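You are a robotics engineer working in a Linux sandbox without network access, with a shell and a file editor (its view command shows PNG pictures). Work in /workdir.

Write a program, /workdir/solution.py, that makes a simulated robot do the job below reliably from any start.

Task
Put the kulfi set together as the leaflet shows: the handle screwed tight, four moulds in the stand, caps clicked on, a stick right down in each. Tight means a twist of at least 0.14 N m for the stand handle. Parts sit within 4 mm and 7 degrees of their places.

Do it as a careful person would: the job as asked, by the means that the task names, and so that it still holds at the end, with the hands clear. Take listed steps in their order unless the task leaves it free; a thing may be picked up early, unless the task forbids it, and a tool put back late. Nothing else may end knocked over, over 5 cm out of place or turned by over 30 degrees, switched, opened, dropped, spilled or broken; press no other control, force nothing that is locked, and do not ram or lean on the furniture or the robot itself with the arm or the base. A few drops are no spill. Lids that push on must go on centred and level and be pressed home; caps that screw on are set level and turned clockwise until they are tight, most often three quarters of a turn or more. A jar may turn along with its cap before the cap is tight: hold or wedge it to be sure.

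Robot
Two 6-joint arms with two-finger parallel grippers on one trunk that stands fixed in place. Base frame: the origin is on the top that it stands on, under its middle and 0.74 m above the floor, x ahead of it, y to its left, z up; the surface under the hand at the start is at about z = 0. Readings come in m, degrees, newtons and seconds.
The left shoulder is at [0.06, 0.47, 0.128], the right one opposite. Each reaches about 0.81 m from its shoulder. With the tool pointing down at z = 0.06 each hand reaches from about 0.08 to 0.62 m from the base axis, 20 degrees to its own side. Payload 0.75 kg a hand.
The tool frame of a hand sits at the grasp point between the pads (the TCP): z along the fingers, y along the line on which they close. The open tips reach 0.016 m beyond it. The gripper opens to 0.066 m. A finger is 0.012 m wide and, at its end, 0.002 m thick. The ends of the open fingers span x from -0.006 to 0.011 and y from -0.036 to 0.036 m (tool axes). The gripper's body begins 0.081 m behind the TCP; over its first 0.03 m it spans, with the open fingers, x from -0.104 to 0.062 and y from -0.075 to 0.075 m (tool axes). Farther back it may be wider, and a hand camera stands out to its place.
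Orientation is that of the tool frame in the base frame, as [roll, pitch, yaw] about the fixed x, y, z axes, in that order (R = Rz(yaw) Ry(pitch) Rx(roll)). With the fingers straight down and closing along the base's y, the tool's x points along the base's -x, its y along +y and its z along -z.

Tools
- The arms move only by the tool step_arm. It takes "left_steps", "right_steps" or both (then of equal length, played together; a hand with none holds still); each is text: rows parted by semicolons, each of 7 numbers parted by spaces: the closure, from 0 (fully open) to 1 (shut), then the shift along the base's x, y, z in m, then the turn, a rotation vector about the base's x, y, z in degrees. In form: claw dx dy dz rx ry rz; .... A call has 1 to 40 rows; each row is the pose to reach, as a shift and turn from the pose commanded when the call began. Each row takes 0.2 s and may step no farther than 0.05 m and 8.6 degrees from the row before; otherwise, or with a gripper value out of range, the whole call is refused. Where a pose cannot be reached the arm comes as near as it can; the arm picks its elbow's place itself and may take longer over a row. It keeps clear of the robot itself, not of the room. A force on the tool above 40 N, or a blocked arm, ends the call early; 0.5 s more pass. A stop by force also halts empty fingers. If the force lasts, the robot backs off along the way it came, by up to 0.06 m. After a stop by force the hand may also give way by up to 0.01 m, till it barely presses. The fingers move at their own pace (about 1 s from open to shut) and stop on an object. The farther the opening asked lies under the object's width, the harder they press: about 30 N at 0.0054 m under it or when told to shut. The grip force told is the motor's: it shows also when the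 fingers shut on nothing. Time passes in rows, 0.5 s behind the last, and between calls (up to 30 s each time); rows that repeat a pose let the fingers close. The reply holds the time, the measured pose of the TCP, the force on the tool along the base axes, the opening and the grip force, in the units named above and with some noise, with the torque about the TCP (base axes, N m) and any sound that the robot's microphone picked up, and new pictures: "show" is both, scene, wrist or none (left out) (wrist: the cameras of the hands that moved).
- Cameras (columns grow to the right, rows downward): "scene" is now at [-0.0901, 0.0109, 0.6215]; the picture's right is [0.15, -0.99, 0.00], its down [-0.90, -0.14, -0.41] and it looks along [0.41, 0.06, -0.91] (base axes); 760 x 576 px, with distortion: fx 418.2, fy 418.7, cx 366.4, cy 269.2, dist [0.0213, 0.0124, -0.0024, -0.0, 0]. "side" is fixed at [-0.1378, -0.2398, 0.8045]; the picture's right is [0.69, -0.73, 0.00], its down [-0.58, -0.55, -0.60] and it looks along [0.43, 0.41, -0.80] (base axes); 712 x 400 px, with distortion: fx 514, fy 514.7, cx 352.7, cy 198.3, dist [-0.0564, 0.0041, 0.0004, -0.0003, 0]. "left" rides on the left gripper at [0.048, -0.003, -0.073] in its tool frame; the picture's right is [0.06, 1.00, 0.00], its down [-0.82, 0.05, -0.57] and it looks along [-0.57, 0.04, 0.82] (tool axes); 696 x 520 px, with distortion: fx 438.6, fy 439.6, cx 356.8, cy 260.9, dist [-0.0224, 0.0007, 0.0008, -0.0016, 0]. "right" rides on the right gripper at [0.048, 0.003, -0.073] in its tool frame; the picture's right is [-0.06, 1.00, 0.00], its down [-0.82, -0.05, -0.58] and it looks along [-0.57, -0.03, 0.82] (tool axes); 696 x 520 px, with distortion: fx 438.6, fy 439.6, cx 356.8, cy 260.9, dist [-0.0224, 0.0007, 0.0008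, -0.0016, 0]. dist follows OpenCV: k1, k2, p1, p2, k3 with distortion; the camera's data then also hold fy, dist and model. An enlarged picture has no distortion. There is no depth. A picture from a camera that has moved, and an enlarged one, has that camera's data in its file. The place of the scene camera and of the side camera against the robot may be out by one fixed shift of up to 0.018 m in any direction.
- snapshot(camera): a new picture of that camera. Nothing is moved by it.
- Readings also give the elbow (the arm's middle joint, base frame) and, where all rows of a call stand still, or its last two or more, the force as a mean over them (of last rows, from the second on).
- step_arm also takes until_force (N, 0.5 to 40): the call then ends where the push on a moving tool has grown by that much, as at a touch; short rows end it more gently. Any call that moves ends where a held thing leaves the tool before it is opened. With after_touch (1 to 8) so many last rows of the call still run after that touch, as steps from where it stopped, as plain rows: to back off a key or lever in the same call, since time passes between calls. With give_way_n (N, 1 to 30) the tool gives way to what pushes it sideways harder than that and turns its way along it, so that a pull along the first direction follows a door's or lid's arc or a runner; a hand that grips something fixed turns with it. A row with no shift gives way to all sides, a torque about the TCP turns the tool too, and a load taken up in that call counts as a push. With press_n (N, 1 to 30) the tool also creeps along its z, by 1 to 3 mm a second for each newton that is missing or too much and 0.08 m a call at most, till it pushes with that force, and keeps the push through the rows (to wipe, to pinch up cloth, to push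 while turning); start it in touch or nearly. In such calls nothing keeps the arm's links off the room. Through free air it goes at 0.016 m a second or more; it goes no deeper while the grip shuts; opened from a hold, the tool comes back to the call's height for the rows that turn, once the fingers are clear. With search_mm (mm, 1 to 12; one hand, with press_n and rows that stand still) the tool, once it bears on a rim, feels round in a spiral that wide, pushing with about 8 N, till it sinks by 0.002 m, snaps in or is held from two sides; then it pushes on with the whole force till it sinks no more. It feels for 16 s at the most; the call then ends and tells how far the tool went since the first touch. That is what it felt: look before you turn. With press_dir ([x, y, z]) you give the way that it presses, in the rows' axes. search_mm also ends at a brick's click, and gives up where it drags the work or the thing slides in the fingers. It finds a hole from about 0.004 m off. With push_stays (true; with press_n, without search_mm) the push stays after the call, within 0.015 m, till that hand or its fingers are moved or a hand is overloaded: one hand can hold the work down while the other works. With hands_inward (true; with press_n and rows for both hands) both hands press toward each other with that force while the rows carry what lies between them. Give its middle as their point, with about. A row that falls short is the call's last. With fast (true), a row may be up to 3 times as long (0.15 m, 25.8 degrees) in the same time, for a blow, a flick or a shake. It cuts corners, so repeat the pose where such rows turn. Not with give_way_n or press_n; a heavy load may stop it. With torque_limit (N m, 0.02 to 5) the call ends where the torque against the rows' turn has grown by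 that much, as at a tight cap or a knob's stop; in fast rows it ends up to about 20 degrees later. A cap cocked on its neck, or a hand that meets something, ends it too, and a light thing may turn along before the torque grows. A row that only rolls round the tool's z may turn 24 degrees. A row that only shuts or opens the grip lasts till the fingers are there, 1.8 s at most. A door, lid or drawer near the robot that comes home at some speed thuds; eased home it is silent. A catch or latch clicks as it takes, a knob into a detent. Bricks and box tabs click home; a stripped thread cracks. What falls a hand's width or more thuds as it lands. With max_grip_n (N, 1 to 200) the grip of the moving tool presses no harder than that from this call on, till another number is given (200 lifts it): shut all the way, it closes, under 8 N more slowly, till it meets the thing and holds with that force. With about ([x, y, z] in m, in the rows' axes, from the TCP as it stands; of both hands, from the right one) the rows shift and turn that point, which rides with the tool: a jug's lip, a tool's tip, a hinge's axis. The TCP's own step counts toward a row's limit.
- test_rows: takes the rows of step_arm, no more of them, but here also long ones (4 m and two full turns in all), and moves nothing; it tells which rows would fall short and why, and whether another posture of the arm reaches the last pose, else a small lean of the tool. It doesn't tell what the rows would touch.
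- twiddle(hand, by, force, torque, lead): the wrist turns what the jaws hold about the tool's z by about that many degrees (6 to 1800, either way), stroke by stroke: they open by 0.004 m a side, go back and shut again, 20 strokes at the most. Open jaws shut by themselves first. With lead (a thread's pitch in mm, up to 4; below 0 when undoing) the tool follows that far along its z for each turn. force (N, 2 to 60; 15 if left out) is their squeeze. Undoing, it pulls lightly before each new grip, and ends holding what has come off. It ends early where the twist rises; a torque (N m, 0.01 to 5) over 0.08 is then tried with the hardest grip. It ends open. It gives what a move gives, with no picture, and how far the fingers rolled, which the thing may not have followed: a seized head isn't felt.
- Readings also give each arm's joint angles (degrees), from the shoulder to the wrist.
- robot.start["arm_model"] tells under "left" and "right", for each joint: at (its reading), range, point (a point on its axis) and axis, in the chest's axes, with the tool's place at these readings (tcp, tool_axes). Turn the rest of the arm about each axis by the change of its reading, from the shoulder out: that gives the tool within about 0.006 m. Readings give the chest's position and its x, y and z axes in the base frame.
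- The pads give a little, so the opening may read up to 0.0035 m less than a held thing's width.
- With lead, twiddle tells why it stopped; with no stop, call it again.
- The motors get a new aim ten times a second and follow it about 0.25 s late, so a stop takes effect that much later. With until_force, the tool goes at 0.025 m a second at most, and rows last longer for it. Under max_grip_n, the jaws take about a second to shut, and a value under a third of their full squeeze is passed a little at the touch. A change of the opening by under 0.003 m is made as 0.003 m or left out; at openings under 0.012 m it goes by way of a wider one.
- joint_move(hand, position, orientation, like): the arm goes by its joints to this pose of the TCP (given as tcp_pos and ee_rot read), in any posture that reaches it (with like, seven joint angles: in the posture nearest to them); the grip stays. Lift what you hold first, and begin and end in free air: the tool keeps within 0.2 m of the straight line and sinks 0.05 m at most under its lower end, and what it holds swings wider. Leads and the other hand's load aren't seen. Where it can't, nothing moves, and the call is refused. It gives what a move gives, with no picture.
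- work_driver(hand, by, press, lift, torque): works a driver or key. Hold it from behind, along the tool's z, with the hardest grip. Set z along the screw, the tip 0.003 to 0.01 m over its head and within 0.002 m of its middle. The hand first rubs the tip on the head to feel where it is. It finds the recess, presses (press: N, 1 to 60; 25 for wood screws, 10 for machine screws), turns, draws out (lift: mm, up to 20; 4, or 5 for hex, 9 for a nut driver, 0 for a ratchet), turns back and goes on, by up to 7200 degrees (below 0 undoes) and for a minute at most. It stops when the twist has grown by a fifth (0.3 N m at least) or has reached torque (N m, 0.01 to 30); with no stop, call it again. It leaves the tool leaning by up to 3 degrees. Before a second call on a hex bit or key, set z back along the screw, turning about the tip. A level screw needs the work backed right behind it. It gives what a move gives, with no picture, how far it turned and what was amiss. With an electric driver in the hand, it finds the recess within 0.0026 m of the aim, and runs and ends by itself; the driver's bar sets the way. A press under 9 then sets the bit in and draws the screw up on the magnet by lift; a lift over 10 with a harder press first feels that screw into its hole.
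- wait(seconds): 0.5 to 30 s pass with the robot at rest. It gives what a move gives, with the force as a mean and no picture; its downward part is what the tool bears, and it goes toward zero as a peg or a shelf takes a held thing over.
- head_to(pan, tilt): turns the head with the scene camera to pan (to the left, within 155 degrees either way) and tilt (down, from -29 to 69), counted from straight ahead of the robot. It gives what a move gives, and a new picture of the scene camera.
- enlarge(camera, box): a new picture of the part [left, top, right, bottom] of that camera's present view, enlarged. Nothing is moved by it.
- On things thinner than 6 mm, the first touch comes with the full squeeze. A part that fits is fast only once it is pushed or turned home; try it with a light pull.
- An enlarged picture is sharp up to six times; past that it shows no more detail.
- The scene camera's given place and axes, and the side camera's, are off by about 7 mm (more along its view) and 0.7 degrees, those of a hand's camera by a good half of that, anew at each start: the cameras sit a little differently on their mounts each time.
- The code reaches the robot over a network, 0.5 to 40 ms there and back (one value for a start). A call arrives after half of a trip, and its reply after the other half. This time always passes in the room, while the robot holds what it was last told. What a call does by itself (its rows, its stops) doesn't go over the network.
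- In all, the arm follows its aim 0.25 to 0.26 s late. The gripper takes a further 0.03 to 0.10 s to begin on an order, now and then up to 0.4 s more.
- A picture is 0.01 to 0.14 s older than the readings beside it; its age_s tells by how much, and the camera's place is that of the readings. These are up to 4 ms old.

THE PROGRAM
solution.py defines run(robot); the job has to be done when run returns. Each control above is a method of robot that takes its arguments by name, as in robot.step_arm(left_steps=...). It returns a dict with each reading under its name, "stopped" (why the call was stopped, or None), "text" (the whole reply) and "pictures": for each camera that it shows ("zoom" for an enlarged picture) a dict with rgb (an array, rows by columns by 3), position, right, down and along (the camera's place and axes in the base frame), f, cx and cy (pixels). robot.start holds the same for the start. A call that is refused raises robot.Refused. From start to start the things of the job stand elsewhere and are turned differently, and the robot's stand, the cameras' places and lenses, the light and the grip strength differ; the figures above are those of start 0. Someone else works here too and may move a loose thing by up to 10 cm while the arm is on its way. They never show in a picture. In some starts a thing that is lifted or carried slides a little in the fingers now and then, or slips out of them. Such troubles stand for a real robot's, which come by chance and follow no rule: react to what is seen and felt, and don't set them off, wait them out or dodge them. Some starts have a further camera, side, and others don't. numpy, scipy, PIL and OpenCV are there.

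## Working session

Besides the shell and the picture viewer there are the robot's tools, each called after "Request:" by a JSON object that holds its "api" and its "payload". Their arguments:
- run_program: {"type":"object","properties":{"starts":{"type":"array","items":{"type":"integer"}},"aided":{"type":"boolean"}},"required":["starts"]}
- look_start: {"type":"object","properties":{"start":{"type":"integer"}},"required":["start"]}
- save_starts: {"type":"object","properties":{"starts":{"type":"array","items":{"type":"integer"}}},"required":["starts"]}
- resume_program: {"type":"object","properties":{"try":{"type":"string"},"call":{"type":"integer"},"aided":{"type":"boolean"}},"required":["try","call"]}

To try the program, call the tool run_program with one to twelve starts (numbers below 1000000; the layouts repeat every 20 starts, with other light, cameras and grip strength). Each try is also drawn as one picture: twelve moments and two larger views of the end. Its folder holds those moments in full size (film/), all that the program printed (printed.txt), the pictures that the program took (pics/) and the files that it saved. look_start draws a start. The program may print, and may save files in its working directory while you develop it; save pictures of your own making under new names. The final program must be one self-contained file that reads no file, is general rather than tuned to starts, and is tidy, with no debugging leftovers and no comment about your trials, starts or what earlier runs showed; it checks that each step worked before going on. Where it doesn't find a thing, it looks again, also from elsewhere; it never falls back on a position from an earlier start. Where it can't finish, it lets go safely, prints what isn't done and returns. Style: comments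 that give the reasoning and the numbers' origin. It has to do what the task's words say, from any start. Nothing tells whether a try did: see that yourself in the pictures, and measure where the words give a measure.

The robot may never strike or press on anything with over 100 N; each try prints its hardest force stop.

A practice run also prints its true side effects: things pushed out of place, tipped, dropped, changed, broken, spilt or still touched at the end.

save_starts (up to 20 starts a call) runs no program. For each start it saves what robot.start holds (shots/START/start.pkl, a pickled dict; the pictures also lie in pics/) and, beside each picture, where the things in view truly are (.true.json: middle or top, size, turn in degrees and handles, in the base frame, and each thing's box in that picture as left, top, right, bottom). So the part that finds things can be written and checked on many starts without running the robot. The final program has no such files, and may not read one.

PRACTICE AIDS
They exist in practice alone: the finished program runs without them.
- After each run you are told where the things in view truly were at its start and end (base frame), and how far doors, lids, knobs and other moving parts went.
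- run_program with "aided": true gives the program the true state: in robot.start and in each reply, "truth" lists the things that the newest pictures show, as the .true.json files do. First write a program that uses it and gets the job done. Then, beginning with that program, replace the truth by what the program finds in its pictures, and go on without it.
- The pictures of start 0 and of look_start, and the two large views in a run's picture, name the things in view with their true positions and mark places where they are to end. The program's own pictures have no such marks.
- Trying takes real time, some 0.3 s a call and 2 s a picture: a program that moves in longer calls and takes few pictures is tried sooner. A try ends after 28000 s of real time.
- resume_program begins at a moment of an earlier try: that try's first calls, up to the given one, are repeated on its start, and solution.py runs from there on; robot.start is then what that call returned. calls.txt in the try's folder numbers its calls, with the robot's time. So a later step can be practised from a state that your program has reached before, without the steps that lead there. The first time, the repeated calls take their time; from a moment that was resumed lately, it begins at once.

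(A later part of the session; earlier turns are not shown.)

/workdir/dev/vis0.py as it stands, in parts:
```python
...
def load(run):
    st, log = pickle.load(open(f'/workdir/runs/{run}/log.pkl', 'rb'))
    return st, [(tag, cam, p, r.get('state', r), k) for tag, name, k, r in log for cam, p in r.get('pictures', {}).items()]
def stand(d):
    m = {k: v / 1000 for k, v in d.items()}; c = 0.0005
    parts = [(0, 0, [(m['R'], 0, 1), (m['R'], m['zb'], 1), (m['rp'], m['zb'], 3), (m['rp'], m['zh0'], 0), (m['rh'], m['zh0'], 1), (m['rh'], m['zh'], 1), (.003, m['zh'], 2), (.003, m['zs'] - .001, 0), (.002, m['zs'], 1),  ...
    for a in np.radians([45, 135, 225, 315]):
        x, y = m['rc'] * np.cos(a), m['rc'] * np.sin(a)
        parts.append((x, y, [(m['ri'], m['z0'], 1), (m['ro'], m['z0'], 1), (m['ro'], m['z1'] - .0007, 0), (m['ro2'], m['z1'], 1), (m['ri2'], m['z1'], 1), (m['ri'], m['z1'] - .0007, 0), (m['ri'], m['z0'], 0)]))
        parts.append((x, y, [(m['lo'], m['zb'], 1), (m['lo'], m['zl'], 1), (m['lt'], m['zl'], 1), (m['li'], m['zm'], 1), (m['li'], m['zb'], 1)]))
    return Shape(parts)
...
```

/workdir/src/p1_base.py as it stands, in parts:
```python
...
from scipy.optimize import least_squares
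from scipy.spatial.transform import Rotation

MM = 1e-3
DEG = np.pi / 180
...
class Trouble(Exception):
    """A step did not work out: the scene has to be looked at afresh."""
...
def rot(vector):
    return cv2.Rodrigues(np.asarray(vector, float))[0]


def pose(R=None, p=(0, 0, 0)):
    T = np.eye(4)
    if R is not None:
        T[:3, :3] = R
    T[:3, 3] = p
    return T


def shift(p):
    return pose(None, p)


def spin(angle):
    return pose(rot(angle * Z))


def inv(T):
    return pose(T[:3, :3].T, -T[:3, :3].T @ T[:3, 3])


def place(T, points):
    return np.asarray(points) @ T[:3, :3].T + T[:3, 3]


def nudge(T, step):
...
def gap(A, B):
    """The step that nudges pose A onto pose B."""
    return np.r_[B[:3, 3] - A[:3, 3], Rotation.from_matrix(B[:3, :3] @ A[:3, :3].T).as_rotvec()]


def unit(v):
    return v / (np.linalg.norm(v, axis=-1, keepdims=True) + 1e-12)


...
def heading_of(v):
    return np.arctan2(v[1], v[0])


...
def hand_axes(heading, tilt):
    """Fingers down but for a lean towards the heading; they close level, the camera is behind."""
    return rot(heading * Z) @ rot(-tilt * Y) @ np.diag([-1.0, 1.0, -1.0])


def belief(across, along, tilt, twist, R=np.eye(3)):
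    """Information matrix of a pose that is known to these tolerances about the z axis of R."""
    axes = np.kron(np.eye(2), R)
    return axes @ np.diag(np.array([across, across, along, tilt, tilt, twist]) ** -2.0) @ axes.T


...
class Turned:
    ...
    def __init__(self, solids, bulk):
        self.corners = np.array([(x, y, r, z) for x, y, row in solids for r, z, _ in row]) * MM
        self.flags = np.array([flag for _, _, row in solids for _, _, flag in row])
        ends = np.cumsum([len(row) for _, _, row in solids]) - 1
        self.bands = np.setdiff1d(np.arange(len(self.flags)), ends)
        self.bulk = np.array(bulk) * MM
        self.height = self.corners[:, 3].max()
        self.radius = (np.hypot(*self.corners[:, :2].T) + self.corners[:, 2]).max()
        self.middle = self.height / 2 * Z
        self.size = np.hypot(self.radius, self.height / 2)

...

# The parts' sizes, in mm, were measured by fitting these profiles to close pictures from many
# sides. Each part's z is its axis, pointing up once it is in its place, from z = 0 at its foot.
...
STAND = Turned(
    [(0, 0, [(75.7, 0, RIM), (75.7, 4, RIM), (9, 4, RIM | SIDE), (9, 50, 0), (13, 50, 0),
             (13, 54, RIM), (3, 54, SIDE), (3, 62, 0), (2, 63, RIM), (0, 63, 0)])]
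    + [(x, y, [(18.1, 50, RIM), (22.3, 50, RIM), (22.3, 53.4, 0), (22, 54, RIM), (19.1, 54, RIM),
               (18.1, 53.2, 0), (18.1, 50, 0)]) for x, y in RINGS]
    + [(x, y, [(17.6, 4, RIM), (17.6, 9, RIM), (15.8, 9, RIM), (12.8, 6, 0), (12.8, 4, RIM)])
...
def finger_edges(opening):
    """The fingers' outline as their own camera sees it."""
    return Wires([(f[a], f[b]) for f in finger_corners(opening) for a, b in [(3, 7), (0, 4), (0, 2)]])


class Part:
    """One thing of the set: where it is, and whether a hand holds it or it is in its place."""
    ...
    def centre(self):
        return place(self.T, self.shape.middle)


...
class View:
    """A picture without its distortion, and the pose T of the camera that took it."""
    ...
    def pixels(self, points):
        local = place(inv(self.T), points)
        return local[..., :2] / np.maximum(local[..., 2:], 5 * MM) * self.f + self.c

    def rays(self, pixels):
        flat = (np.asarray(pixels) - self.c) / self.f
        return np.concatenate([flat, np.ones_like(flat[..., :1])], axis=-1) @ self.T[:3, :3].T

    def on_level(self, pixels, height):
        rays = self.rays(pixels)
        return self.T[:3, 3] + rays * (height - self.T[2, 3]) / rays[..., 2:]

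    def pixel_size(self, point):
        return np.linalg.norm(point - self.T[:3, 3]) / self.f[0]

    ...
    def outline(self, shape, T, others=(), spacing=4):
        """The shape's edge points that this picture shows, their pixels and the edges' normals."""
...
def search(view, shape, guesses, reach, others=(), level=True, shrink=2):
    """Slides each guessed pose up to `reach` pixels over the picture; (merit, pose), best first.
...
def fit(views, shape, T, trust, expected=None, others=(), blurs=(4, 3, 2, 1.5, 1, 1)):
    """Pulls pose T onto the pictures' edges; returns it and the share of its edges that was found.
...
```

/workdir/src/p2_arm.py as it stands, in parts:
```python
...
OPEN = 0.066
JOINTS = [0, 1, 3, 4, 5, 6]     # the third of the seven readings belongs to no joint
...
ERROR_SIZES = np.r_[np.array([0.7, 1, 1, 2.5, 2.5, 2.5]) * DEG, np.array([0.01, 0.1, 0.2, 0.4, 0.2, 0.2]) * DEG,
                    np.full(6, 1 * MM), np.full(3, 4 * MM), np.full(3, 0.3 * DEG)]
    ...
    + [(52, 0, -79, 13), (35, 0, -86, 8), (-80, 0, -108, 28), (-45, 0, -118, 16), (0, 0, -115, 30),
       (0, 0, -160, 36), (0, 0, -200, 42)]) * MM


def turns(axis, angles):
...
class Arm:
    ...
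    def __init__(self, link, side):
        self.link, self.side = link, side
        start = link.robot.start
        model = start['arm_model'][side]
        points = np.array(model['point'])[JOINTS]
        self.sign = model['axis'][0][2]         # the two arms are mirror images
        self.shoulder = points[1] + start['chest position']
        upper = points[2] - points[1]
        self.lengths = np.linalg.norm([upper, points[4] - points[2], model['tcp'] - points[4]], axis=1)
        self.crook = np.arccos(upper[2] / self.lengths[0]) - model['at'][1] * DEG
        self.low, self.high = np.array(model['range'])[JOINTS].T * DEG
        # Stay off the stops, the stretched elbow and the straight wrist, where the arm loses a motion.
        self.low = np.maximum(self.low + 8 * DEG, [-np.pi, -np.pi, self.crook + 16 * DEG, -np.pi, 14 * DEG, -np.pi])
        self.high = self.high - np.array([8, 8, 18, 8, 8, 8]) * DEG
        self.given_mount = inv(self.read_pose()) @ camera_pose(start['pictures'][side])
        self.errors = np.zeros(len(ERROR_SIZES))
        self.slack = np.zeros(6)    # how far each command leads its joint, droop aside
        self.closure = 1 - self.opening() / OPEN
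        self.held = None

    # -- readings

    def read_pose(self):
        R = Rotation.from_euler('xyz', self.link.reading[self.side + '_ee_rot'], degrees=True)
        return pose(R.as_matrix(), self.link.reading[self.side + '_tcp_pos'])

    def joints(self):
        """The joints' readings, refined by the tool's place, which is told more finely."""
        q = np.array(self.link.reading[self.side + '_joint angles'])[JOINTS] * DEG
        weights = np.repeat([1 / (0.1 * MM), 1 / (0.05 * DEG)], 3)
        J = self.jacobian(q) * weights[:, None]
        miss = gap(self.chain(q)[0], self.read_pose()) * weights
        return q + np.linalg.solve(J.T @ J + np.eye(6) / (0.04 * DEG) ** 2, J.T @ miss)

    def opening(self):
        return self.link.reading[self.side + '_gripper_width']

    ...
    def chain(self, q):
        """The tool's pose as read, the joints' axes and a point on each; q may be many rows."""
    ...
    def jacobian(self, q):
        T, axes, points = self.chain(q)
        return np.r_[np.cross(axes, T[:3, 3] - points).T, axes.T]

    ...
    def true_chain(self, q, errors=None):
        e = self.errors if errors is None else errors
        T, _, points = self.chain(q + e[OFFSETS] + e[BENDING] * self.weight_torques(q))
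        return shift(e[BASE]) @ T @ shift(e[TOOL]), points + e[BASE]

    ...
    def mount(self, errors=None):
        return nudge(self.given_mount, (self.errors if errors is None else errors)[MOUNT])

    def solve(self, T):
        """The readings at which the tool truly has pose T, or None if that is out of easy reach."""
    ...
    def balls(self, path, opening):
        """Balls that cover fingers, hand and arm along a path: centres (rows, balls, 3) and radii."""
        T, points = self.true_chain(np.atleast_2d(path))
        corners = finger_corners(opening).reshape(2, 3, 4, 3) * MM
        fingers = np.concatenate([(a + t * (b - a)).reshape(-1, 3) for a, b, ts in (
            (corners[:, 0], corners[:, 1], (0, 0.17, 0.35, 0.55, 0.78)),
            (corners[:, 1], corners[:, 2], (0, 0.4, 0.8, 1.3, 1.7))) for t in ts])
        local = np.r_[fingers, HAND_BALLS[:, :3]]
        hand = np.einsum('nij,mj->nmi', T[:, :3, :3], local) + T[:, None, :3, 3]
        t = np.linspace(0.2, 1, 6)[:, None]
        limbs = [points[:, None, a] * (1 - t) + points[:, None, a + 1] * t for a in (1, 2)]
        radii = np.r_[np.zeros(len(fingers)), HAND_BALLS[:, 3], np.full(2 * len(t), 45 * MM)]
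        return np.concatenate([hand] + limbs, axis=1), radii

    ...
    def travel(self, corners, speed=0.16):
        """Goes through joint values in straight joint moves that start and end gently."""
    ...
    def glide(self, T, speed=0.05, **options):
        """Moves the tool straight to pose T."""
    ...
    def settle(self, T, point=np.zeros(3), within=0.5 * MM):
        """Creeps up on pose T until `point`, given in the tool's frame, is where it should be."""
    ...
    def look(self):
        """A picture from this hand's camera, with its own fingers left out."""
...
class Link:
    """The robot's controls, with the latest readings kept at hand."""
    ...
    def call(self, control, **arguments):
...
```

```bash
cd /workdir; cat > src/p3_room.py <<'E'


# ---------------------------------------------------------------------------------------------
# The room: what stands where, and ways round it
# ---------------------------------------------------------------------------------------------

TRAY_FLOOR = 4 * MM
POLE = (shift([-0.04, 0, 0.35]), np.array([0.085, 0.045, 0.35]))    # the trunk leans back inside this box
WIDE = 15 * MM                                                      # room kept on the way between places


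def outside(*excess):
    """Distance to a box or cylinder, from how far a point lies beyond it along each of its axes."""
    excess = np.array(excess)
    return np.linalg.norm(np.maximum(excess, 0), axis=0) + np.minimum(excess.max(axis=0), 0)


class Room:
    def __init__(self, arms):
        self.arms = arms
        self.parts = []
        self.fixtures = {'pole': POLE}      # boxes that are not to be touched: pose and half sizes
        self.random = np.random.default_rng(0)

    def all(self, kind):
        return [part for part in self.parts if part.kind == kind]

    def besides(self, *parts):
        return [part for part in self.parts if part not in parts]

    def other(self, arm):
        return next(a for a in self.arms if a is not arm)

    def distance(self, points, spare=()):
        """From each point to the nearest thing on the table, or to the table."""
        nearest = points[..., 2] - TRAY_FLOOR
        for T, half in self.fixtures.values():
            nearest = np.minimum(nearest, outside(*np.moveaxis(np.abs(place(inv(T), points)) - half, -1, 0)))
        for part in self.besides(*spare):
            near = np.linalg.norm(points - part.centre(), axis=-1) - part.shape.size < nearest
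            x, y, z = place(inv(part.T), points[near]).T[:, :, None]
            cx, cy, radius, bottom, top = part.shape.bulk.T
            apart = outside(np.hypot(x - cx, y - cy) - radius, np.maximum(bottom - z, z - top))
            nearest[near] = np.minimum(nearest[near], apart.min(axis=1))
        return nearest

    def clearance(self, arm, path, opening=None, spare=(), load=True):
        """How near the arm, and its load unless told otherwise, comes to anything at each row."""
        path = np.atleast_2d(path)
        centres, radii = arm.balls(path, arm.opening() if opening is None else opening)
        if arm.held and load:
            T = arm.tool(path) @ arm.held.in_hand
            skin = np.einsum('nij,mj->nmi', T[:, :3, :3], arm.held.shape.skin) + T[:, None, :3, 3]
            centres, radii = np.concatenate([skin, centres], axis=1), np.r_[np.zeros(skin.shape[1]), radii]
        apart = self.distance(centres, [*spare, arm.held]) - radii
        # The hand also has to miss its own arm's foot and shoulder.
        hand = centres[:, :-LIMB_BALLS]
        from_axis = np.linalg.norm(hand[..., :2] - arm.shoulder[:2], axis=-1)
        own = np.minimum(outside(from_axis - 0.105, hand[..., 2] - 0.07), outside(from_axis - 0.065, hand[..., 2] - 0.17))
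        apart = np.minimum(apart.min(axis=1), (own - radii[:-LIMB_BALLS]).min(axis=1))
        other = self.other(arm)
        theirs, their_radii = other.balls(other.joints(), other.opening())
        between = cdist(centres.reshape(-1, 3), theirs[0]) - their_radii
        return np.minimum(apart, (between.min(axis=1).reshape(len(path), -1) - radii).min(axis=1))

    def route(self, arm, goal, margin=WIDE):
        """Corners of a way in straight joint moves to the goal: the shortest among random ones."""
        ends = np.array([arm.joints(), goal])
        tight = np.minimum(self.clearance(arm, ends) - 1.5 * MM, margin)
        reach = np.array([0.55, 0.55, 0.45, 0.2, 0.25, 0.11])   # m of the hand's travel per radian, at most

        def free(a, b):
            path = np.linspace(a, b, int(np.linalg.norm((b - a) * reach) / (12 * MM)) + 2)
            # Near an end that is itself in a tight spot, less room has to do.
            from_ends = np.linalg.norm((path[:, None] - ends) * reach, axis=2)
            return (self.clearance(arm, path) >= np.minimum((tight + 0.1 * from_ends).min(axis=1), margin)).all()

        nodes = ends
        for spread in (0, 0.05, 0.1, 0.2):
            if spread:
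                between = ends[0] + np.outer(self.random.uniform(-0.3, 1.3, 60).clip(0, 1), ends[1] - ends[0])
                extra = (between + self.random.normal(size=(60, 6)) * spread / np.maximum(reach, 0.3)).clip(arm.low, arm.high)
                nodes = np.r_[nodes, extra[self.clearance(arm, extra) > 1.5 * margin]]
            cost = cdist(nodes * reach, nodes * reach) + 0.1
            checked = set()
            for _ in range(150):
                before = dijkstra(cost, indices=0, return_predecessors=True)[1]
                if before[1] < 0:
                    break
                way = [1]
                while way[0] != 0:
                    way.insert(0, before[way[0]])
                for a, b in zip(way, way[1:]):
                    if (a, b) not in checked and not free(nodes[a], nodes[b]):
                        cost[a, b] = cost[b, a] = np.inf
                        break
                    checked.add((a, b))
                else:
                    return nodes[way[1:]]
        raise Trouble(f'the {arm.side} arm finds no free way')
E
python3 - <<'E'
import re
s=open('/workdir/src/p1_base.py').read()
s=s.replace("from scipy.spatial.transform import Rotation","from scipy.sparse.csgraph import dijkstra\nfrom scipy.spatial.distance import cdist\nfrom scipy.spatial.transform import Rotation")
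s=s.replace("""        self.height = self.corners[:, 3].max()
""","""        self.skin = np.array([(x + r * np.cos(a), y + r * np.sin(a), z) for x, y, r, bottom, top in self.bulk
                              for z in np.linspace(bottom, top, 2 + int((top - bottom) / (14 * MM)))
                              for a in np.linspace(0, 2 * np.pi, 3 + int(r / (2.5 * MM)), endpoint=False)])
        self.height = self.corners[:, 3].max()
""")
s=s.replace('''def belief(across, along, tilt, twist, R=np.eye(3)):
    """Information matrix of a pose that is known to these tolerances about the z axis of R."""
    axes = np.kron(np.eye(2), R)
    return axes @ np.diag(np.array([across, across, along, tilt, tilt, twist]) ** -2.0) @ axes.T
''','''def belief(across, along, tilt, twist, R=np.eye(3), pivot=np.zeros(3)):
    """Information matrix of a pose that is known to these tolerances about the z axis of R.

    The shifts are those of the pivot, a point given from the pose's origin in base axes.
    """
    at_pivot = np.eye(6)
    at_pivot[:3, 3:] = np.cross(np.eye(3), pivot).T
    axes = np.kron(np.eye(2), R.T) @ at_pivot
    return axes.T @ np.diag(np.array([across, across, along, tilt, tilt, twist]) ** -2.0) @ axes
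''')
open('/workdir/src/p1_base.py','w').write(s)
s=open('/workdir/src/p2_arm.py').read()
s=s.replace("""(0, 0, -160, 36), (0, 0, -200, 42)]) * MM
""","""(0, 0, -160, 36), (0, 0, -200, 42)]) * MM
LIMB_BALLS = 12                 # so many more, of 45 mm, cover the upper arm and the forearm
""")
s=s.replace("t = np.linspace(0.2, 1, 6)[:, None]","t = np.linspace(0.2, 1, LIMB_BALLS // 2)[:, None]").replace("np.full(2 * len(t), 45 * MM)","np.full(LIMB_BALLS, 45 * MM)")
s=s.replace("""        self.held = None

""","""        self.held = None
        self.known = None, None     # the reading from which the joints were last worked out, and they

""",1)
s=s.replace('''        q = np.array(self.link.reading[self.side + '_joint angles'])[JOINTS] * DEG
        weights = np.repeat([1 / (0.1 * MM), 1 / (0.05 * DEG)], 3)
        J = self.jacobian(q) * weights[:, None]
        miss = gap(self.chain(q)[0], self.read_pose()) * weights
        return q + np.linalg.solve(J.T @ J + np.eye(6) / (0.04 * DEG) ** 2, J.T @ miss)
''','''        if self.known[0] is not self.link.reading:
            q = np.array(self.link.reading[self.side + '_joint angles'])[JOINTS] * DEG
            weights = np.repeat([1 / (0.1 * MM), 1 / (0.05 * DEG)], 3)
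            J = self.jacobian(q) * weights[:, None]
            miss = gap(self.chain(q)[0], self.read_pose()) * weights
            self.known = self.link.reading, q + np.linalg.solve(J.T @ J + np.eye(6) / (0.04 * DEG) ** 2, J.T @ miss)
        return self.known[1]
''')
open('/workdir/src/p2_arm.py','w').write(s)
E
cat > src/p4_sense.py <<'E'


# ---------------------------------------------------------------------------------------------
# The head's camera
# ---------------------------------------------------------------------------------------------

class Head:
    """The head is turned to the table once and then left alone, so one calibration serves."""

    def __init__(self, link):
        self.link = link
        self.whole = View(link.call('head_to', pan=0, tilt=52)['pictures']['scene'])

    def enlarged(self, middle, half):
        half = np.minimum(half, self.whole.size / 2)
        middle = np.clip(middle, half, self.whole.size - half)
        box = [int(round(value)) for value in (*(middle - half), *(middle + half))]
        return self.link.call('enlarge', camera='scene', box=box)['pictures']['zoom']

    def close_up(self, point, radius):
        half = max(radius / self.whole.pixel_size(point), self.whole.size[1] / 12)
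        half = half * self.whole.size / self.whole.size[1]
        return View(self.enlarged(self.whole.pixels(point), half), self.whole.T)

    def panorama(self):
        """The table in one sharp picture, pieced together from six enlarged ones."""
        f, size = 2.8 * self.whole.f[0], (self.whole.size * (2.8, 1.8)).astype(int)
        total, weights = 0, 1e-6
        for middle in itertools.product((0.18, 0.5, 0.82), (0.345, 0.655)):
            tile = self.enlarged(middle * self.whole.size, 0.18 * self.whole.size)
            scale = f / tile['f']
            warp = np.c_[scale * np.eye(2), size / 2 - scale * np.array([tile['cx'], tile['cy']])]
            rows, columns = (np.minimum(np.arange(n), np.arange(n)[::-1]) for n in tile['rgb'].shape[:2])
            weight = cv2.warpAffine(np.outer(rows, columns).astype(np.float32), warp, tuple(map(int, size)))[..., None]
            total += weight * cv2.warpAffine(tile['rgb'], warp, tuple(map(int, size)), flags=cv2.INTER_CUBIC)
            weights += weight
        return View({'rgb': total / weights, 'f': f, 'cx': size[0] / 2, 'cy': size[1] / 2}, self.whole.T)

    def calibrate(self, stand):
        """Moves the camera to where it sees the stand in the place that the arms found for it."""
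        view = self.close_up(stand.centre(), 0.1)
        guess = search(view, STAND, [stand.T @ spin(a * DEG) for a in (-3, 0, 3)], 150, level=False)[0][1]
        trust = belief(15 * MM, 15 * MM, 0.7 * DEG, 0.7 * DEG, pivot=view.T[:3, 3] - stand.T[:3, 3])
        seen, share = fit([view], STAND, guess, trust, expected=stand.T, blurs=(8, 6, 4, 3, 2, 1.5, 1, 1))
        if share < 0.55:
            raise Trouble('the head does not see the stand where the hands saw it')
        self.whole.T = stand.T @ inv(seen) @ self.whole.T


# ---------------------------------------------------------------------------------------------
# Calibration of the arms: the stand, seen from many postures, has to come out in one place
# ---------------------------------------------------------------------------------------------

FINGERTIPS = np.array([4, 0, 10]) * MM


def viewpoints(room, arm, target, count=7):
    """Postures that show the target to the hand's camera and tell the joints' errors apart best."""
    towards, postures = heading_of(target - arm.shoulder), []
    for _ in range(4000):
        heading, tilt, roll, distance = room.random.uniform([-50, 0, -110, 0.17], [50, 60, 110, 0.27])
        R = hand_axes(towards + heading * DEG, tilt * DEG) @ rot(roll * DEG * Z)
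        sight = R @ rot(-25 * DEG * Y) @ Z     # passes between the open fingertips
        q = arm.solve(pose(R, target - distance * sight - R @ arm.given_mount[:3, 3]))
        # The arm is not yet calibrated, so it keeps three times the usual room.
        if sight[2] < -0.5 and q is not None and room.clearance(arm, q, OPEN)[0] > 3 * WIDE:
            postures.append(q)
            if len(postures) == 60:
                break
    if len(postures) < count:
        raise Trouble(f'the {arm.side} hand cannot look at the stand')
    postures = np.array(postures)
    cameras = [arm.true_chain(postures, e)[0] @ arm.mount(e) @ shift(0.2 * Z)
               for e in np.r_[[np.zeros(len(ERROR_SIZES))], np.diag(ERROR_SIZES)]]
    effects = np.array([[gap(A, B) for A, B in zip(cameras[0], moved)] for moved in cameras[1:]])
    effects = np.r_[effects, np.eye(6)[:, None].repeat(len(postures), axis=1) * 0.05] / SIGHTING_ERROR
    told = np.einsum('inj,knj->nik', effects, effects)
    known, chosen = np.eye(len(effects)), []
    for _ in range(count):
        chosen.append(np.linalg.slogdet(known + told)[1].argmax())
        known, told[chosen[-1]] = known + told[chosen[-1]], 0
    return min(itertools.permutations(postures[chosen]),
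               key=lambda order: np.abs(np.diff(order, axis=0)).max(axis=1).sum())


SIGHTING_ERROR = np.repeat([0.4 * MM, 0.15 * DEG], 3)


def fingertips_seen(arm, views):
    """The fingertips in the camera's frame: in the mean of some pictures only the fingers are sharp."""
    mean = View({'rgb': np.mean([view.rgb for view in views], axis=0), 'f': views[0].f[0], 'fy': views[0].f[1],
                 'cx': views[0].c[0], 'cy': views[0].c[1]}, arm.given_mount)
    fingers = finger_edges(arm.opening())
    trust = belief(4 * MM, 4 * MM, 0.3 * DEG, 0.3 * DEG, pivot=arm.given_mount[:3, 3])
    guesses = [T for _, T in search(mean, fingers, [shift(z * MM * Z) for z in range(-9, 10, 3)], 60)]
    tool, share = max((fit([mean], fingers, T, trust, np.eye(4), blurs=(10, 7, 5, 3, 2, 1.5, 1)) for T in guesses[:3]),
                      key=lambda result: result[1])
    return place(inv(arm.given_mount) @ tool, FINGERTIPS) if share > 0.5 else None


def solve_errors(arms, stand, sightings, fingertips):
    """Fits both arms' errors and the stand's place to all sightings; returns each one's misfit."""
    count = len(ERROR_SIZES)

    def stand_pose(x):
        return shift([*(x[-3:-1] * 20 * MM), 0]) @ stand.T @ spin(x[-1] * 3 * DEG)

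    def misfits(x):
        rows = []
        for arm, errors in zip(arms, x[:-3].reshape(2, count) * ERROR_SIZES):
            if sightings[arm]:
                q, seen = map(np.array, zip(*sightings[arm]))
                T = arm.true_chain(q, errors)[0] @ arm.mount(errors) @ seen @ inv(stand_pose(x))
                rows.append(np.c_[place(T, stand.centre()) - stand.centre(),
                                  Rotation.from_matrix(T[:, :3, :3]).as_rotvec()] / SIGHTING_ERROR)
        return np.concatenate(rows)

    def residuals(x):
        tips = [(place(inv(arm.mount(errors)), FINGERTIPS) - fingertips[arm]) / (0.3 * MM)
                for arm, errors in zip(arms, x[:-3].reshape(2, count) * ERROR_SIZES) if fingertips.get(arm) is not None]
        return np.r_[misfits(x).ravel(), np.ravel(tips), x]

    x = least_squares(residuals, np.r_[np.ravel([arm.errors / ERROR_SIZES for arm in arms]), 0, 0, 0],
                      loss='soft_l1', f_scale=2.5, xtol=1e-4).x
    result = np.abs(misfits(x)).max(axis=1)
    arms[0].errors, arms[1].errors = x[:-3].reshape(2, count) * ERROR_SIZES
    stand.T = stand_pose(x)
    return result
E
python3 - <<'E'
s=open('/workdir/src/p1_base.py').read()
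s=s.replace('''def place(T, points):
    return np.asarray(points) @ T[:3, :3].T + T[:3, 3]
''','''def place(T, points):
    """Points moved by a pose, or one point moved by each of many poses."""
    return np.asarray(points) @ np.swapaxes(T[..., :3, :3], -1, -2) + T[..., :3, 3]
''')
open('/workdir/src/p1_base.py','w').write(s)
E
```

```text
(no output)
```

```bash
cd /workdir; cat > src/p6_cell.py <<'E'


# ---------------------------------------------------------------------------------------------
# The work cell: moves and looks that all steps share
# ---------------------------------------------------------------------------------------------

class Cell:
    def __init__(self, robot):
        self.link = Link(robot)
        self.arms = self.left, self.right = Arm(self.link, 'left'), Arm(self.link, 'right')
        self.room = Room(self.arms)
        self.head = self.stand = None

    def go(self, arm, q, margin=WIDE):
        if np.abs(q - arm.joints()).max() > 0.2 * DEG:
            arm.travel(self.room.route(arm, q, margin))

    def rest_posture(self, arm, heading=None):
        """Drawn in, high, and turned outwards: out of the head's view and of the other arm's way."""
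        heading = np.sign(arm.shoulder[1]) * 15 * DEG if heading is None else heading
        out = np.array([np.cos(heading), np.sin(heading), 0])
        return arm.solve(pose(hand_axes(heading, 0), arm.shoulder * (1, 1, 0) + 0.24 * out + 0.28 * Z))

    def park(self, *arms):
        for arm in arms:
            self.go(arm, self.rest_posture(arm))

    def begin(self):
        """Nothing has been seen yet, so each arm draws in and up before it swings aside."""
        for arm in self.arms:
            arm.travel([self.rest_posture(arm, heading_of(arm.tool()[:3, 3] - arm.shoulder)), self.rest_posture(arm)])
        self.head = Head(self.link)

    def calibrate(self):
        stand = self.stand
        sightings, fingertips = {arm: [] for arm in self.arms}, {}
        for arm in self.arms:
            views = []
            for q in viewpoints(self.room, arm, stand.centre()):
                self.go(arm, q, 2.5 * WIDE)
                self.link.call('wait', seconds=0.5)
                views.append(arm.look())
                view = views[-1]
                guesses = [shift(d * view.T[:3, 2]) @ stand.T @ spin(a * DEG) for a in (-8, -4, 0, 4, 8) for d in (-0.015, 0, 0.015)]
                trust = belief(30 * MM, 30 * MM, 8 * DEG, 8 * DEG)
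                T, share = max((fit([view], STAND, T, trust, blurs=(8, 6, 4, 3, 2, 1.5, 1, 1))
                                for _, T in search(view, STAND, guesses, 160, level=False)[:2]), key=lambda r: r[1])
                if share > 0.6:
                    sightings[arm].append((arm.joints(), inv(view.T) @ T))
                    misfits = solve_errors(self.arms, stand, sightings, fingertips)
            fingertips[arm] = fingertips_seen(arm, views)
            self.park(arm)
        misfits = solve_errors(self.arms, stand, sightings, fingertips)
        note('calibration', misfits.round(1), fingertips.values(), stand.T[:3, 3])
        for arm in self.arms: note(arm.side, (arm.errors / ERROR_SIZES).round(1))
        self.head.calibrate(stand)
E
cat > dev/build.py <<'E'
import glob
def source(): return ''.join(open(f).read() for f in sorted(glob.glob('/workdir/src/p*.py')))
E
cat > dev/harness.py <<'E'
# development harness: loads src/p*.py into this module, adds logging, overlays and checkpoints
import sys, os, glob, pickle, time, json, traceback
for _f in sorted(glob.glob('/workdir/src/p*.py')): exec(compile(open(_f).read(), _f, 'exec'), globals())
np.set_printoptions(suppress=True, linewidth=200, precision=4)
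STATE = {'n': 0, 't': 0, 'k': 0, 'truth': {}, 'overlay': True}
LOG = open('log.txt', 'w') if 'runs' in os.getcwd() or os.environ.get('DEVLOG') else open(os.devnull, 'w')
def note(*a):
    print(f"[{STATE['n']} {STATE['t']:.0f}s]", *a, file=LOG, flush=True)
def ps(T):
    return f"({T[0,3]*1e3:.1f},{T[1,3]*1e3:.1f},{T[2,3]*1e3:.1f}) z({np.degrees(T[0,2]):.1f},{np.degrees(T[1,2]):.1f},{T[2,2]:.2f})"
def gs(A, B):
    g = gap(A, B); return f"{(g[:3]*1e3).round(1)}mm {np.degrees(g[3:]).round(1)}deg"
class Rec:
    def __init__(s, robot): s.r = robot; s.start = robot.start; s.Refused = robot.Refused; s.calls = open('detail.txt', 'w')
    def __getattr__(s, name):
        def call(**k):
            r = getattr(s.r, name)(**k); STATE['n'] += 1; STATE['t'] = r.get('time_s', STATE['t'])
            if r.get('truth'): STATE['truth'] = r['truth']
            side = k.get('hand') or ('left' if 'left_steps' in k else 'right' if 'right_steps' in k else None)
            kk = {a: (b.count(';') + 1 if a.endswith('_steps') else b) for a, b in k.items()}
            extra = [l for l in r.get('text', '').split('\n') if l and not l.startswith(('left_', 'right_', 'time_s', 'chest', 'head pan'))]
            print(STATE['n'], STATE['t'], name, kk, r.get('stopped') or '', *([r[side + x] for x in ('_tcp_pos', '_contact_force', '_ft_torque', '_gripper_width')] if side and 'left_tcp_pos' in r else []), extra if name not in ('snapshot', 'enlarge') else '', file=s.calls, flush=True)
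            return r
        return call
def draw(view, items, name=None, crop=True):
    im = np.clip(view.rgb, 0, 255).astype(np.uint8)[..., ::-1].copy(); im[view.masked > 0] //= 2
    for shape, T, colour in items:
        for u, v in view.outline(shape, T)[1]: cv2.circle(im, (int(u * 4), int(v * 4)), 3, colour, -1, cv2.LINE_AA, 2)
    if name: os.makedirs('ov', exist_ok=True); cv2.imwrite(f'ov/{name}.jpg', im)
    return im
_fit = fit
def fit(views, shape, T, trust, expected=None, others=(), **k):
    R, share = _fit(views, shape, T, trust, expected, others, **k)
    if STATE['overlay'] and max(v.size[0] for v in views) < 1000:
        kind = next((n for n, s in SHAPES.items() if s is shape), 'wires'); STATE['k'] += 1
        for i, v in enumerate(views): draw(v, [(shape, T if expected is None else expected, (255, 0, 0)), (shape, R, (0, 255, 0))], f"{STATE['n']:04d}_{STATE['k']:03d}{'abc'[i]}_{kind}_{int(share*100)}")
    return R, share
class _P(pickle.Pickler):
    def persistent_id(s, o):
        if isinstance(o, Rec): return 'robot'
        if isinstance(o, (Turned, Wires)): return next((n for n, v in globals().items() if v is o), None)
def checkpoint(job, name):
    with open(f'ck_{name}.pkl', 'wb') as f: _P(f).dump((job, STATE['n']))
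    note('checkpoint', name)
def restore(path, robot=None):
    class U(pickle.Unpickler):
        def persistent_load(s, pid): return robot if pid == 'robot' else globals()[pid]
    job, STATE['n'] = U(open(path, 'rb')).load()
    return job
def true_parts(things):
    out = []
    for t in things:
        kind = {'kulfi stand': 'stand', 'kulfi mould': 'mould', 'mould cap': 'cap', 'kulfi stick': 'stick', 'stand handle': 'handle'}.get(t['name'])
        if not kind: continue
        R = rot(t['yaw'] * DEG * Z) @ rot((-90 * DEG if t['tilt'] > 60 else 0) * X)
        out.append(Part(kind, pose(R, t['centre']) @ shift(-SHAPES[kind].middle)))
    return out
E
cat > solution.py <<'E'
import sys; sys.path.insert(0, '/workdir/dev')
import harness as H
from harness import *
def run(robot):
    robot = Rec(robot)
    c = Cell(robot); c.begin()
    pano = c.head.panorama(); cv2.imwrite('pano.png', pano.rgb[..., ::-1]); pickle.dump((pano.f, pano.c, pano.T, STATE['truth']), open('pano.pkl', 'wb'))
    c.link.call('snapshot', camera='scene'); things = STATE['truth']; json.dump(things, open('truth.json', 'w'))
    c.room.parts = true_parts(things); c.stand = c.room.all('stand')[0]
    L = [t for t in things if 'leaflet' in t['name']][0]
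    c.room.fixtures['leaflet'] = (pose(rot((L['yaw'] + 90) * DEG * Z) @ rot(17 * DEG * Y), np.array(L['centre']) - [0.055, 0, 0]), np.array([0.005, 0.21, 0.14]))
    true_stand = c.stand.T.copy(); c.stand.T = shift([0.012, -0.01, 0]) @ c.stand.T
    t = time.process_time(); T0 = c.head.whole.T.copy()
    c.calibrate()
    note('cpu', time.process_time() - t, 'stand error', gs(true_stand, c.stand.T), 'head', gs(T0, c.head.whole.T))
    checkpoint(c, 'cal')
    for arm in c.arms:
        for k in range(3):
            T = pose(hand_axes(heading_of(c.stand.centre() - arm.shoulder) + 0.2 * k, (30 + 10 * k) * DEG), c.stand.centre() + [-0.03, 0.03 * np.sign(arm.shoulder[1]), 0.12 - 0.02 * k])
            c.go(arm, arm.solve(T)); note('after go', gs(T, arm.tool()))
            n = STATE['n']; arm.settle(T); note('settled', STATE['n'] - n, gs(T, arm.tool()))
            v = arm.look(); S, share = H.fit([v], STAND, c.stand.T, belief(.01, .01, .1, .1)); note('stand seen', gs(c.stand.T, S), share)
            T = shift([0, 0, -0.02]) @ T; arm.glide(T); note('after glide', gs(T, arm.tool()))
            n = STATE['n']; arm.settle(T); note('settled', STATE['n'] - n, gs(T, arm.tool()))
        c.park(arm)
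E
cat > dev/mock.py <<'E'
import sys; sys.path.insert(0, '/workdir/dev')
from harness import *
class R: start = pickle.load(open('/workdir/shots/0/start.pkl', 'rb'))
c = Cell(R()); c.room.parts = true_parts(json.load(open('/workdir/shots/0/pics/000_scene.true.json'))['things']); c.stand = c.room.all('stand')[0]
for arm in c.arms:
    print(np.degrees(arm.joints()), np.degrees(arm.solve(arm.tool())), np.degrees(c.rest_posture(arm)), c.room.clearance(arm, arm.joints()))
    t = time.time(); V = viewpoints(c.room, arm, c.stand.centre()); print(time.time() - t); print(np.degrees(V).round())
    t = time.time(); print(np.degrees(c.room.route(arm, V[0])).round(), time.time() - t)
E
cd dev && python3 mock.py
```

```text
[39.6296  3.4539 88.3432  0.024  89.4167 39.3092] [39.6296  3.4539 88.3432  0.024  89.4167 39.3092] [-15.     -21.6969 101.9031  -0.      99.7938  -0.    ] [0.1381]
0.25544142723083496
[[ 15.  12. 105.  55.  73. 144.]
 [ 70. -20. 146. -55.  14. 155.]
 [ 87.  -3. 114. -33.  62. 119.]
 [ 43. -29. 144.  36.  35.  10.]
 [ 28.  -5. 130.  55.  52. -13.]
 [ 47.  11.  83.   0.  86. -71.]
 [ 68. -10. 129. -42.  41. -27.]]
[[ 15.  12. 105.  55.  73. 144.]] 0.01696610450744629
[ 54.4559  28.5809  51.8997   0.1104 100.9188  53.9262] [ 54.4559  28.5809  51.8997   0.1104 100.9188  53.9262] [-15.     -21.6955 101.881   -0.      99.8145  -0.    ] [0.0912]
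0.2741525173187256
[[  78.   12.  109.  -47.   17.  130.]
 [  75.   44.   43.  -12.   74.  130.]
 [  56.   31.   72.   31.   61.   27.]
 [  80.   17.   91.  -38.   51.   -2.]
 [  73.    8.  111.  -53.   26.  -21.]
 [  55.   44.   40.   14.   85.  -68.]
 [  45.   24.   92.   59.   42. -166.]]
[[ 78.  12. 109. -47.  17. 130.]] 0.024241924285888672
```

Request:
{"api": "run_program", "payload": {"starts": [0], "aided": true}}

```text
start 0: the program crashed; ended at 12 s after 10 calls; force stops 0; side effects: none; picture: runs/006_start0/film.png
truly, at the start (base frame, m): kulfi stand middle [0.313, 0.115, 0.032], turned -74.0 degrees; kulfi mould middle [0.246, 0.375, 0.03], turned -90.0 degrees; kulfi stick middle [0.215, -0.18, 0.072], turned -90.0 degrees; kulfi mould middle [0.246, 0.295, 0.03], turned -90.0 degrees; kulfi stick middle [0.259, -0.182, 0.072], turned -90.0 degrees; kulfi mould middle [0.374, 0.375, 0.03], turned -90.0 degrees; kulfi stick middle [0.303, -0.18, 0.072], turned -90.0 degrees; kulfi mould middle [0.374, 0.295, 0.03], turned -90.0 degrees; kulfi stick middle [0.35, -0.18, 0.072], turned -90.0 degrees; mould cap middle [0.217, -0.045, 0.015], turned -90.0 degrees; mould cap middle [0.279, -0.1, 0.015], turned -90.0 degrees; mould cap middle [0.341, -0.045, 0.015], turned -90.0 degrees; mould cap middle [0.403, -0.1, 0.015], turned -90.0 degrees; stand handle middle [0.408, -0.18, 0.065], turned -90.0 degrees; cap tray middle [0.31, -0.115, 0.018], turned -90.0 degrees; mould tray middle [0.31, 0.335, 0.013], turned -90.0 degrees
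truly, at the end (base frame, m): kulfi stand middle [0.313, 0.115, 0.032], turned -74.0 degrees; kulfi mould middle [0.246, 0.375, 0.03], turned -90.0 degrees; kulfi stick middle [0.215, -0.18, 0.072], turned -90.0 degrees; kulfi mould middle [0.246, 0.295, 0.03], turned -90.0 degrees; kulfi stick middle [0.259, -0.182, 0.072], turned -90.0 degrees; kulfi mould middle [0.374, 0.375, 0.03], turned -90.0 degrees; kulfi stick middle [0.303, -0.18, 0.072], turned -90.0 degrees; kulfi mould middle [0.374, 0.295, 0.03], turned -90.0 degrees; kulfi stick middle [0.35, -0.18, 0.072], turned -90.0 degrees; mould cap middle [0.217, -0.045, 0.015], turned -90.0 degrees; mould cap middle [0.279, -0.1, 0.015], turned -90.0 degrees; mould cap middle [0.341, -0.045, 0.015], turned -90.0 degrees; mould cap middle [0.403, -0.1, 0.015], turned -90.0 degrees; stand handle middle [0.408, -0.18, 0.065], turned -90.0 degrees; mould tray middle [0.31, 0.335, 0.013], turned -90.0 degrees; roti cloth middle [0.156, 0.831, 0.013], its own corners [[0.08, 0.836, 0.001], [0.156, 0.878, 0.001], [0.282, 0.882, 0.001], [0.169, 0.78, 0.001]], 30% lying open
[ WARN:0@18.452] global loadsave.cpp:1063 imwrite_ Unsupported depth image for selected encoder is fallbacked to CV_8U.
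Traceback (most recent call last):
  File "solution.py", line 10, in run
    L = [t for t in things if 'leaflet' in t['name']][0]
        ~~~~~~~~~~~~~~~~~~~~~~~~~~~~~~~~~~~~~~~~~~~~~^^^
IndexError: list index out of range
```

View /workdir/runs/006_start0/pano.png

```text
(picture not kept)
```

```bash
cd /workdir/dev; cat > b1.py <<'E'
from harness import *
STATE['overlay'] = False
def loadpano(run):
    f, c, T, _ = pickle.load(open(f'/workdir/runs/{run}/pano.pkl', 'rb'))
    v = View({'rgb': cv2.imread(f'/workdir/runs/{run}/pano.png')[..., ::-1], 'f': f[0], 'cx': c[0], 'cy': c[1]}, T)
    return v
if __name__ == '__main__':
    v = loadpano('006_start0'); parts = true_parts(json.load(open('/workdir/runs/006_start0/truth.json')))
    S = [p for p in parts if p.kind == 'stand'][0]
    g = search(v, STAND, [S.T], 100, level=False)[0][1]
    seen, sh = fit([v], STAND, g, belief(.015, .015, .7 * DEG, .7 * DEG, pivot=v.T[:3, 3] - S.T[:3, 3]), expected=S.T)
    T0 = v.T.copy(); v.T = S.T @ inv(seen) @ v.T; print(sh, gs(T0, v.T))
    for p in parts:
        g = search(v, p.shape, [p.T], 12)[0]
        T, sh = fit([v], p.shape, g[1], belief(.01, .0005, 2 * DEG, 2 * DEG)); print(p.kind, round(g[0], 2), round(sh, 2), gs(p.T, T))
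    a, b = v.on_level([(739, 451), (1319, 456)], 0.003); print(a, b, np.linalg.norm(a - b))
    e = unit(a - b); n = np.cross(e, Z)
    for lean in (10, 15, 17, 20, 25):
        up = np.cos(lean * DEG) * Z + np.sin(lean * DEG) * n; N = np.cross(e, up); r = v.rays([(696, 35), (1359, 34), (711, 51), (1342, 56), (731, 258), (1325, 263), (749, 442), (1307, 447), (880, 260), (1028,261), (1101, 262)])
        P = v.T[:3, 3] + r * (((a - v.T[:3, 3]) @ N) / (r @ N))[:, None] - (a + b) / 2
        print(lean, np.c_[P @ e, P @ up].round(3).tolist())
    print(v.on_level([(1320, 541), (1365, 541), (1358, 791), (1414, 791), (1347, 564), (1359, 623), (1371, 687), (1384, 757)], .036), v.on_level([(1353, 813), (1408, 813)], .004))
    print(v.on_level([(1068, 600), (1250, 477), (1250, 845), (1440, 700), (400, 600), (690, 620), (560, 477), (500, 848)], .012))
    print(v.on_level([(498, 668), (451, 767), (626, 668), (587, 767), (551, 506), (511, 583)], .026))
    im = draw(v, [(p.shape, p.T, (0, 255, 0)) for p in parts]); cv2.imwrite('/workdir/m.png', cv2.resize(im[370:870, 300:1500], None, fx=1.6, fy=1.6))
E
python3 b1.py
```

```text
0.793451949366678 [-16.5   5.    7.5]mm [-0.1  0.2 -0.4]deg
stand 0.36 0.79 [ 0.  0. -0.]mm [0. 0. 0.]deg
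mould 0.22 0.75 [ 1.1  0.9 -0. ]mm [ 0.  -0.  -0.1]deg
stick 0.12 0.6 [-1.2  0.5  0. ]mm [ 0.3 -0.  -0. ]deg
mould 0.26 0.76 [ 0.9  0.8 -0. ]mm [ 0.   0.1 -0. ]deg
stick 0.11 0.62 [ 4.4 -0.2 -0. ]mm [ 1.3 -1.2  0. ]deg
mould 0.21 0.76 [ 1.7  0.8 -0. ]mm [-0.   0.1  0.2]deg
stick 0.11 0.58 [-2.5  2.   0. ]mm [ 0.9 -0.3  0. ]deg
mould 0.26 0.78 [ 1.3  0.7 -0. ]mm [ 0.  -0.1 -0.2]deg
stick 0.12 0.62 [-1.1  0.1 -0. ]mm [ 0.2 -0.1  0. ]deg
cap 0.41 0.81 [-0.1  0.2  0. ]mm [-0.  -0.9 -0. ]deg
cap 0.41 0.8 [-0.1 -0.1  0. ]mm [-0.6 -1.2 -0. ]deg
cap 0.39 0.78 [ 0.2 -0.   0. ]mm [-0.1 -2.  -0. ]deg
cap 0.38 0.76 [ 0.  -0.2  0. ]mm [-0.3 -1.9  0. ]deg
handle 0.28 0.75 [-0.4 -0.2 -0. ]mm [ 0.1 -0.2 -0. ]deg
[0.4757 0.2373 0.003 ] [ 0.4692 -0.1845  0.003 ] 0.4218273256373622
10 [[0.18, 0.298], [-0.188, 0.301], [0.174, 0.289], [-0.18, 0.289], [0.187, 0.158], [-0.191, 0.158], [0.202, 0.008], [-0.201, 0.008], [0.092, 0.158], [-0.002, 0.158], [-0.049, 0.157]]
15 [[0.188, 0.29], [-0.194, 0.293], [0.181, 0.281], [-0.186, 0.281], [0.191, 0.151], [-0.194, 0.151], [0.202, 0.008], [-0.201, 0.008], [0.095, 0.151], [-0.002, 0.151], [-0.049, 0.15]]
17 [[0.191, 0.287], [-0.196, 0.29], [0.184, 0.278], [-0.188, 0.278], [0.193, 0.149], [-0.195, 0.149], [0.202, 0.008], [-0.201, 0.008], [0.095, 0.148], [-0.001, 0.148], [-0.049, 0.148]]
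20 [[0.196, 0.284], [-0.2, 0.287], [0.188, 0.275], [-0.191, 0.275], [0.195, 0.146], [-0.197, 0.146], [0.203, 0.008], [-0.201, 0.007], [0.097, 0.145], [-0.001, 0.145], [-0.049, 0.145]]
25 [[0.203, 0.281], [-0.205, 0.284], [0.195, 0.272], [-0.196, 0.272], [0.199, 0.142], [-0.2, 0.142], [0.203, 0.007], [-0.201, 0.007], [0.099, 0.141], [-0.001, 0.142], [-0.05, 0.141]]
[[ 0.368  -0.1653  0.036 ]
 [ 0.3679 -0.1947  0.036 ]
 [ 0.1937 -0.1623  0.036 ]
 [ 0.1935 -0.1937  0.036 ]
 [ 0.3496 -0.1801  0.036 ]
 [ 0.3048 -0.1807  0.036 ]
 [ 0.2598 -0.1806  0.036 ]
 [ 0.2144 -0.1805  0.036 ]] [[ 0.1946 -0.166   0.004 ]
 [ 0.1944 -0.198   0.004 ]]
[[ 0.3386 -0.0011  0.012 ]
 [ 0.4422 -0.1304  0.012 ]
 [ 0.1723 -0.1027  0.012 ]
 [ 0.2641 -0.2287  0.012 ]
 [ 0.3405  0.4334  0.012 ]
 [ 0.3243  0.242   0.012 ]
 [ 0.4441  0.3561  0.012 ]
 [ 0.1726  0.3201  0.012 ]]
[[0.2811 0.3473 0.026 ]
 [0.2155 0.3553 0.026 ]
 [0.2807 0.2692 0.026 ]
 [0.2151 0.277  0.026 ]
 [0.407  0.3479 0.026 ]
 [0.344  0.3571 0.026 ]]
```

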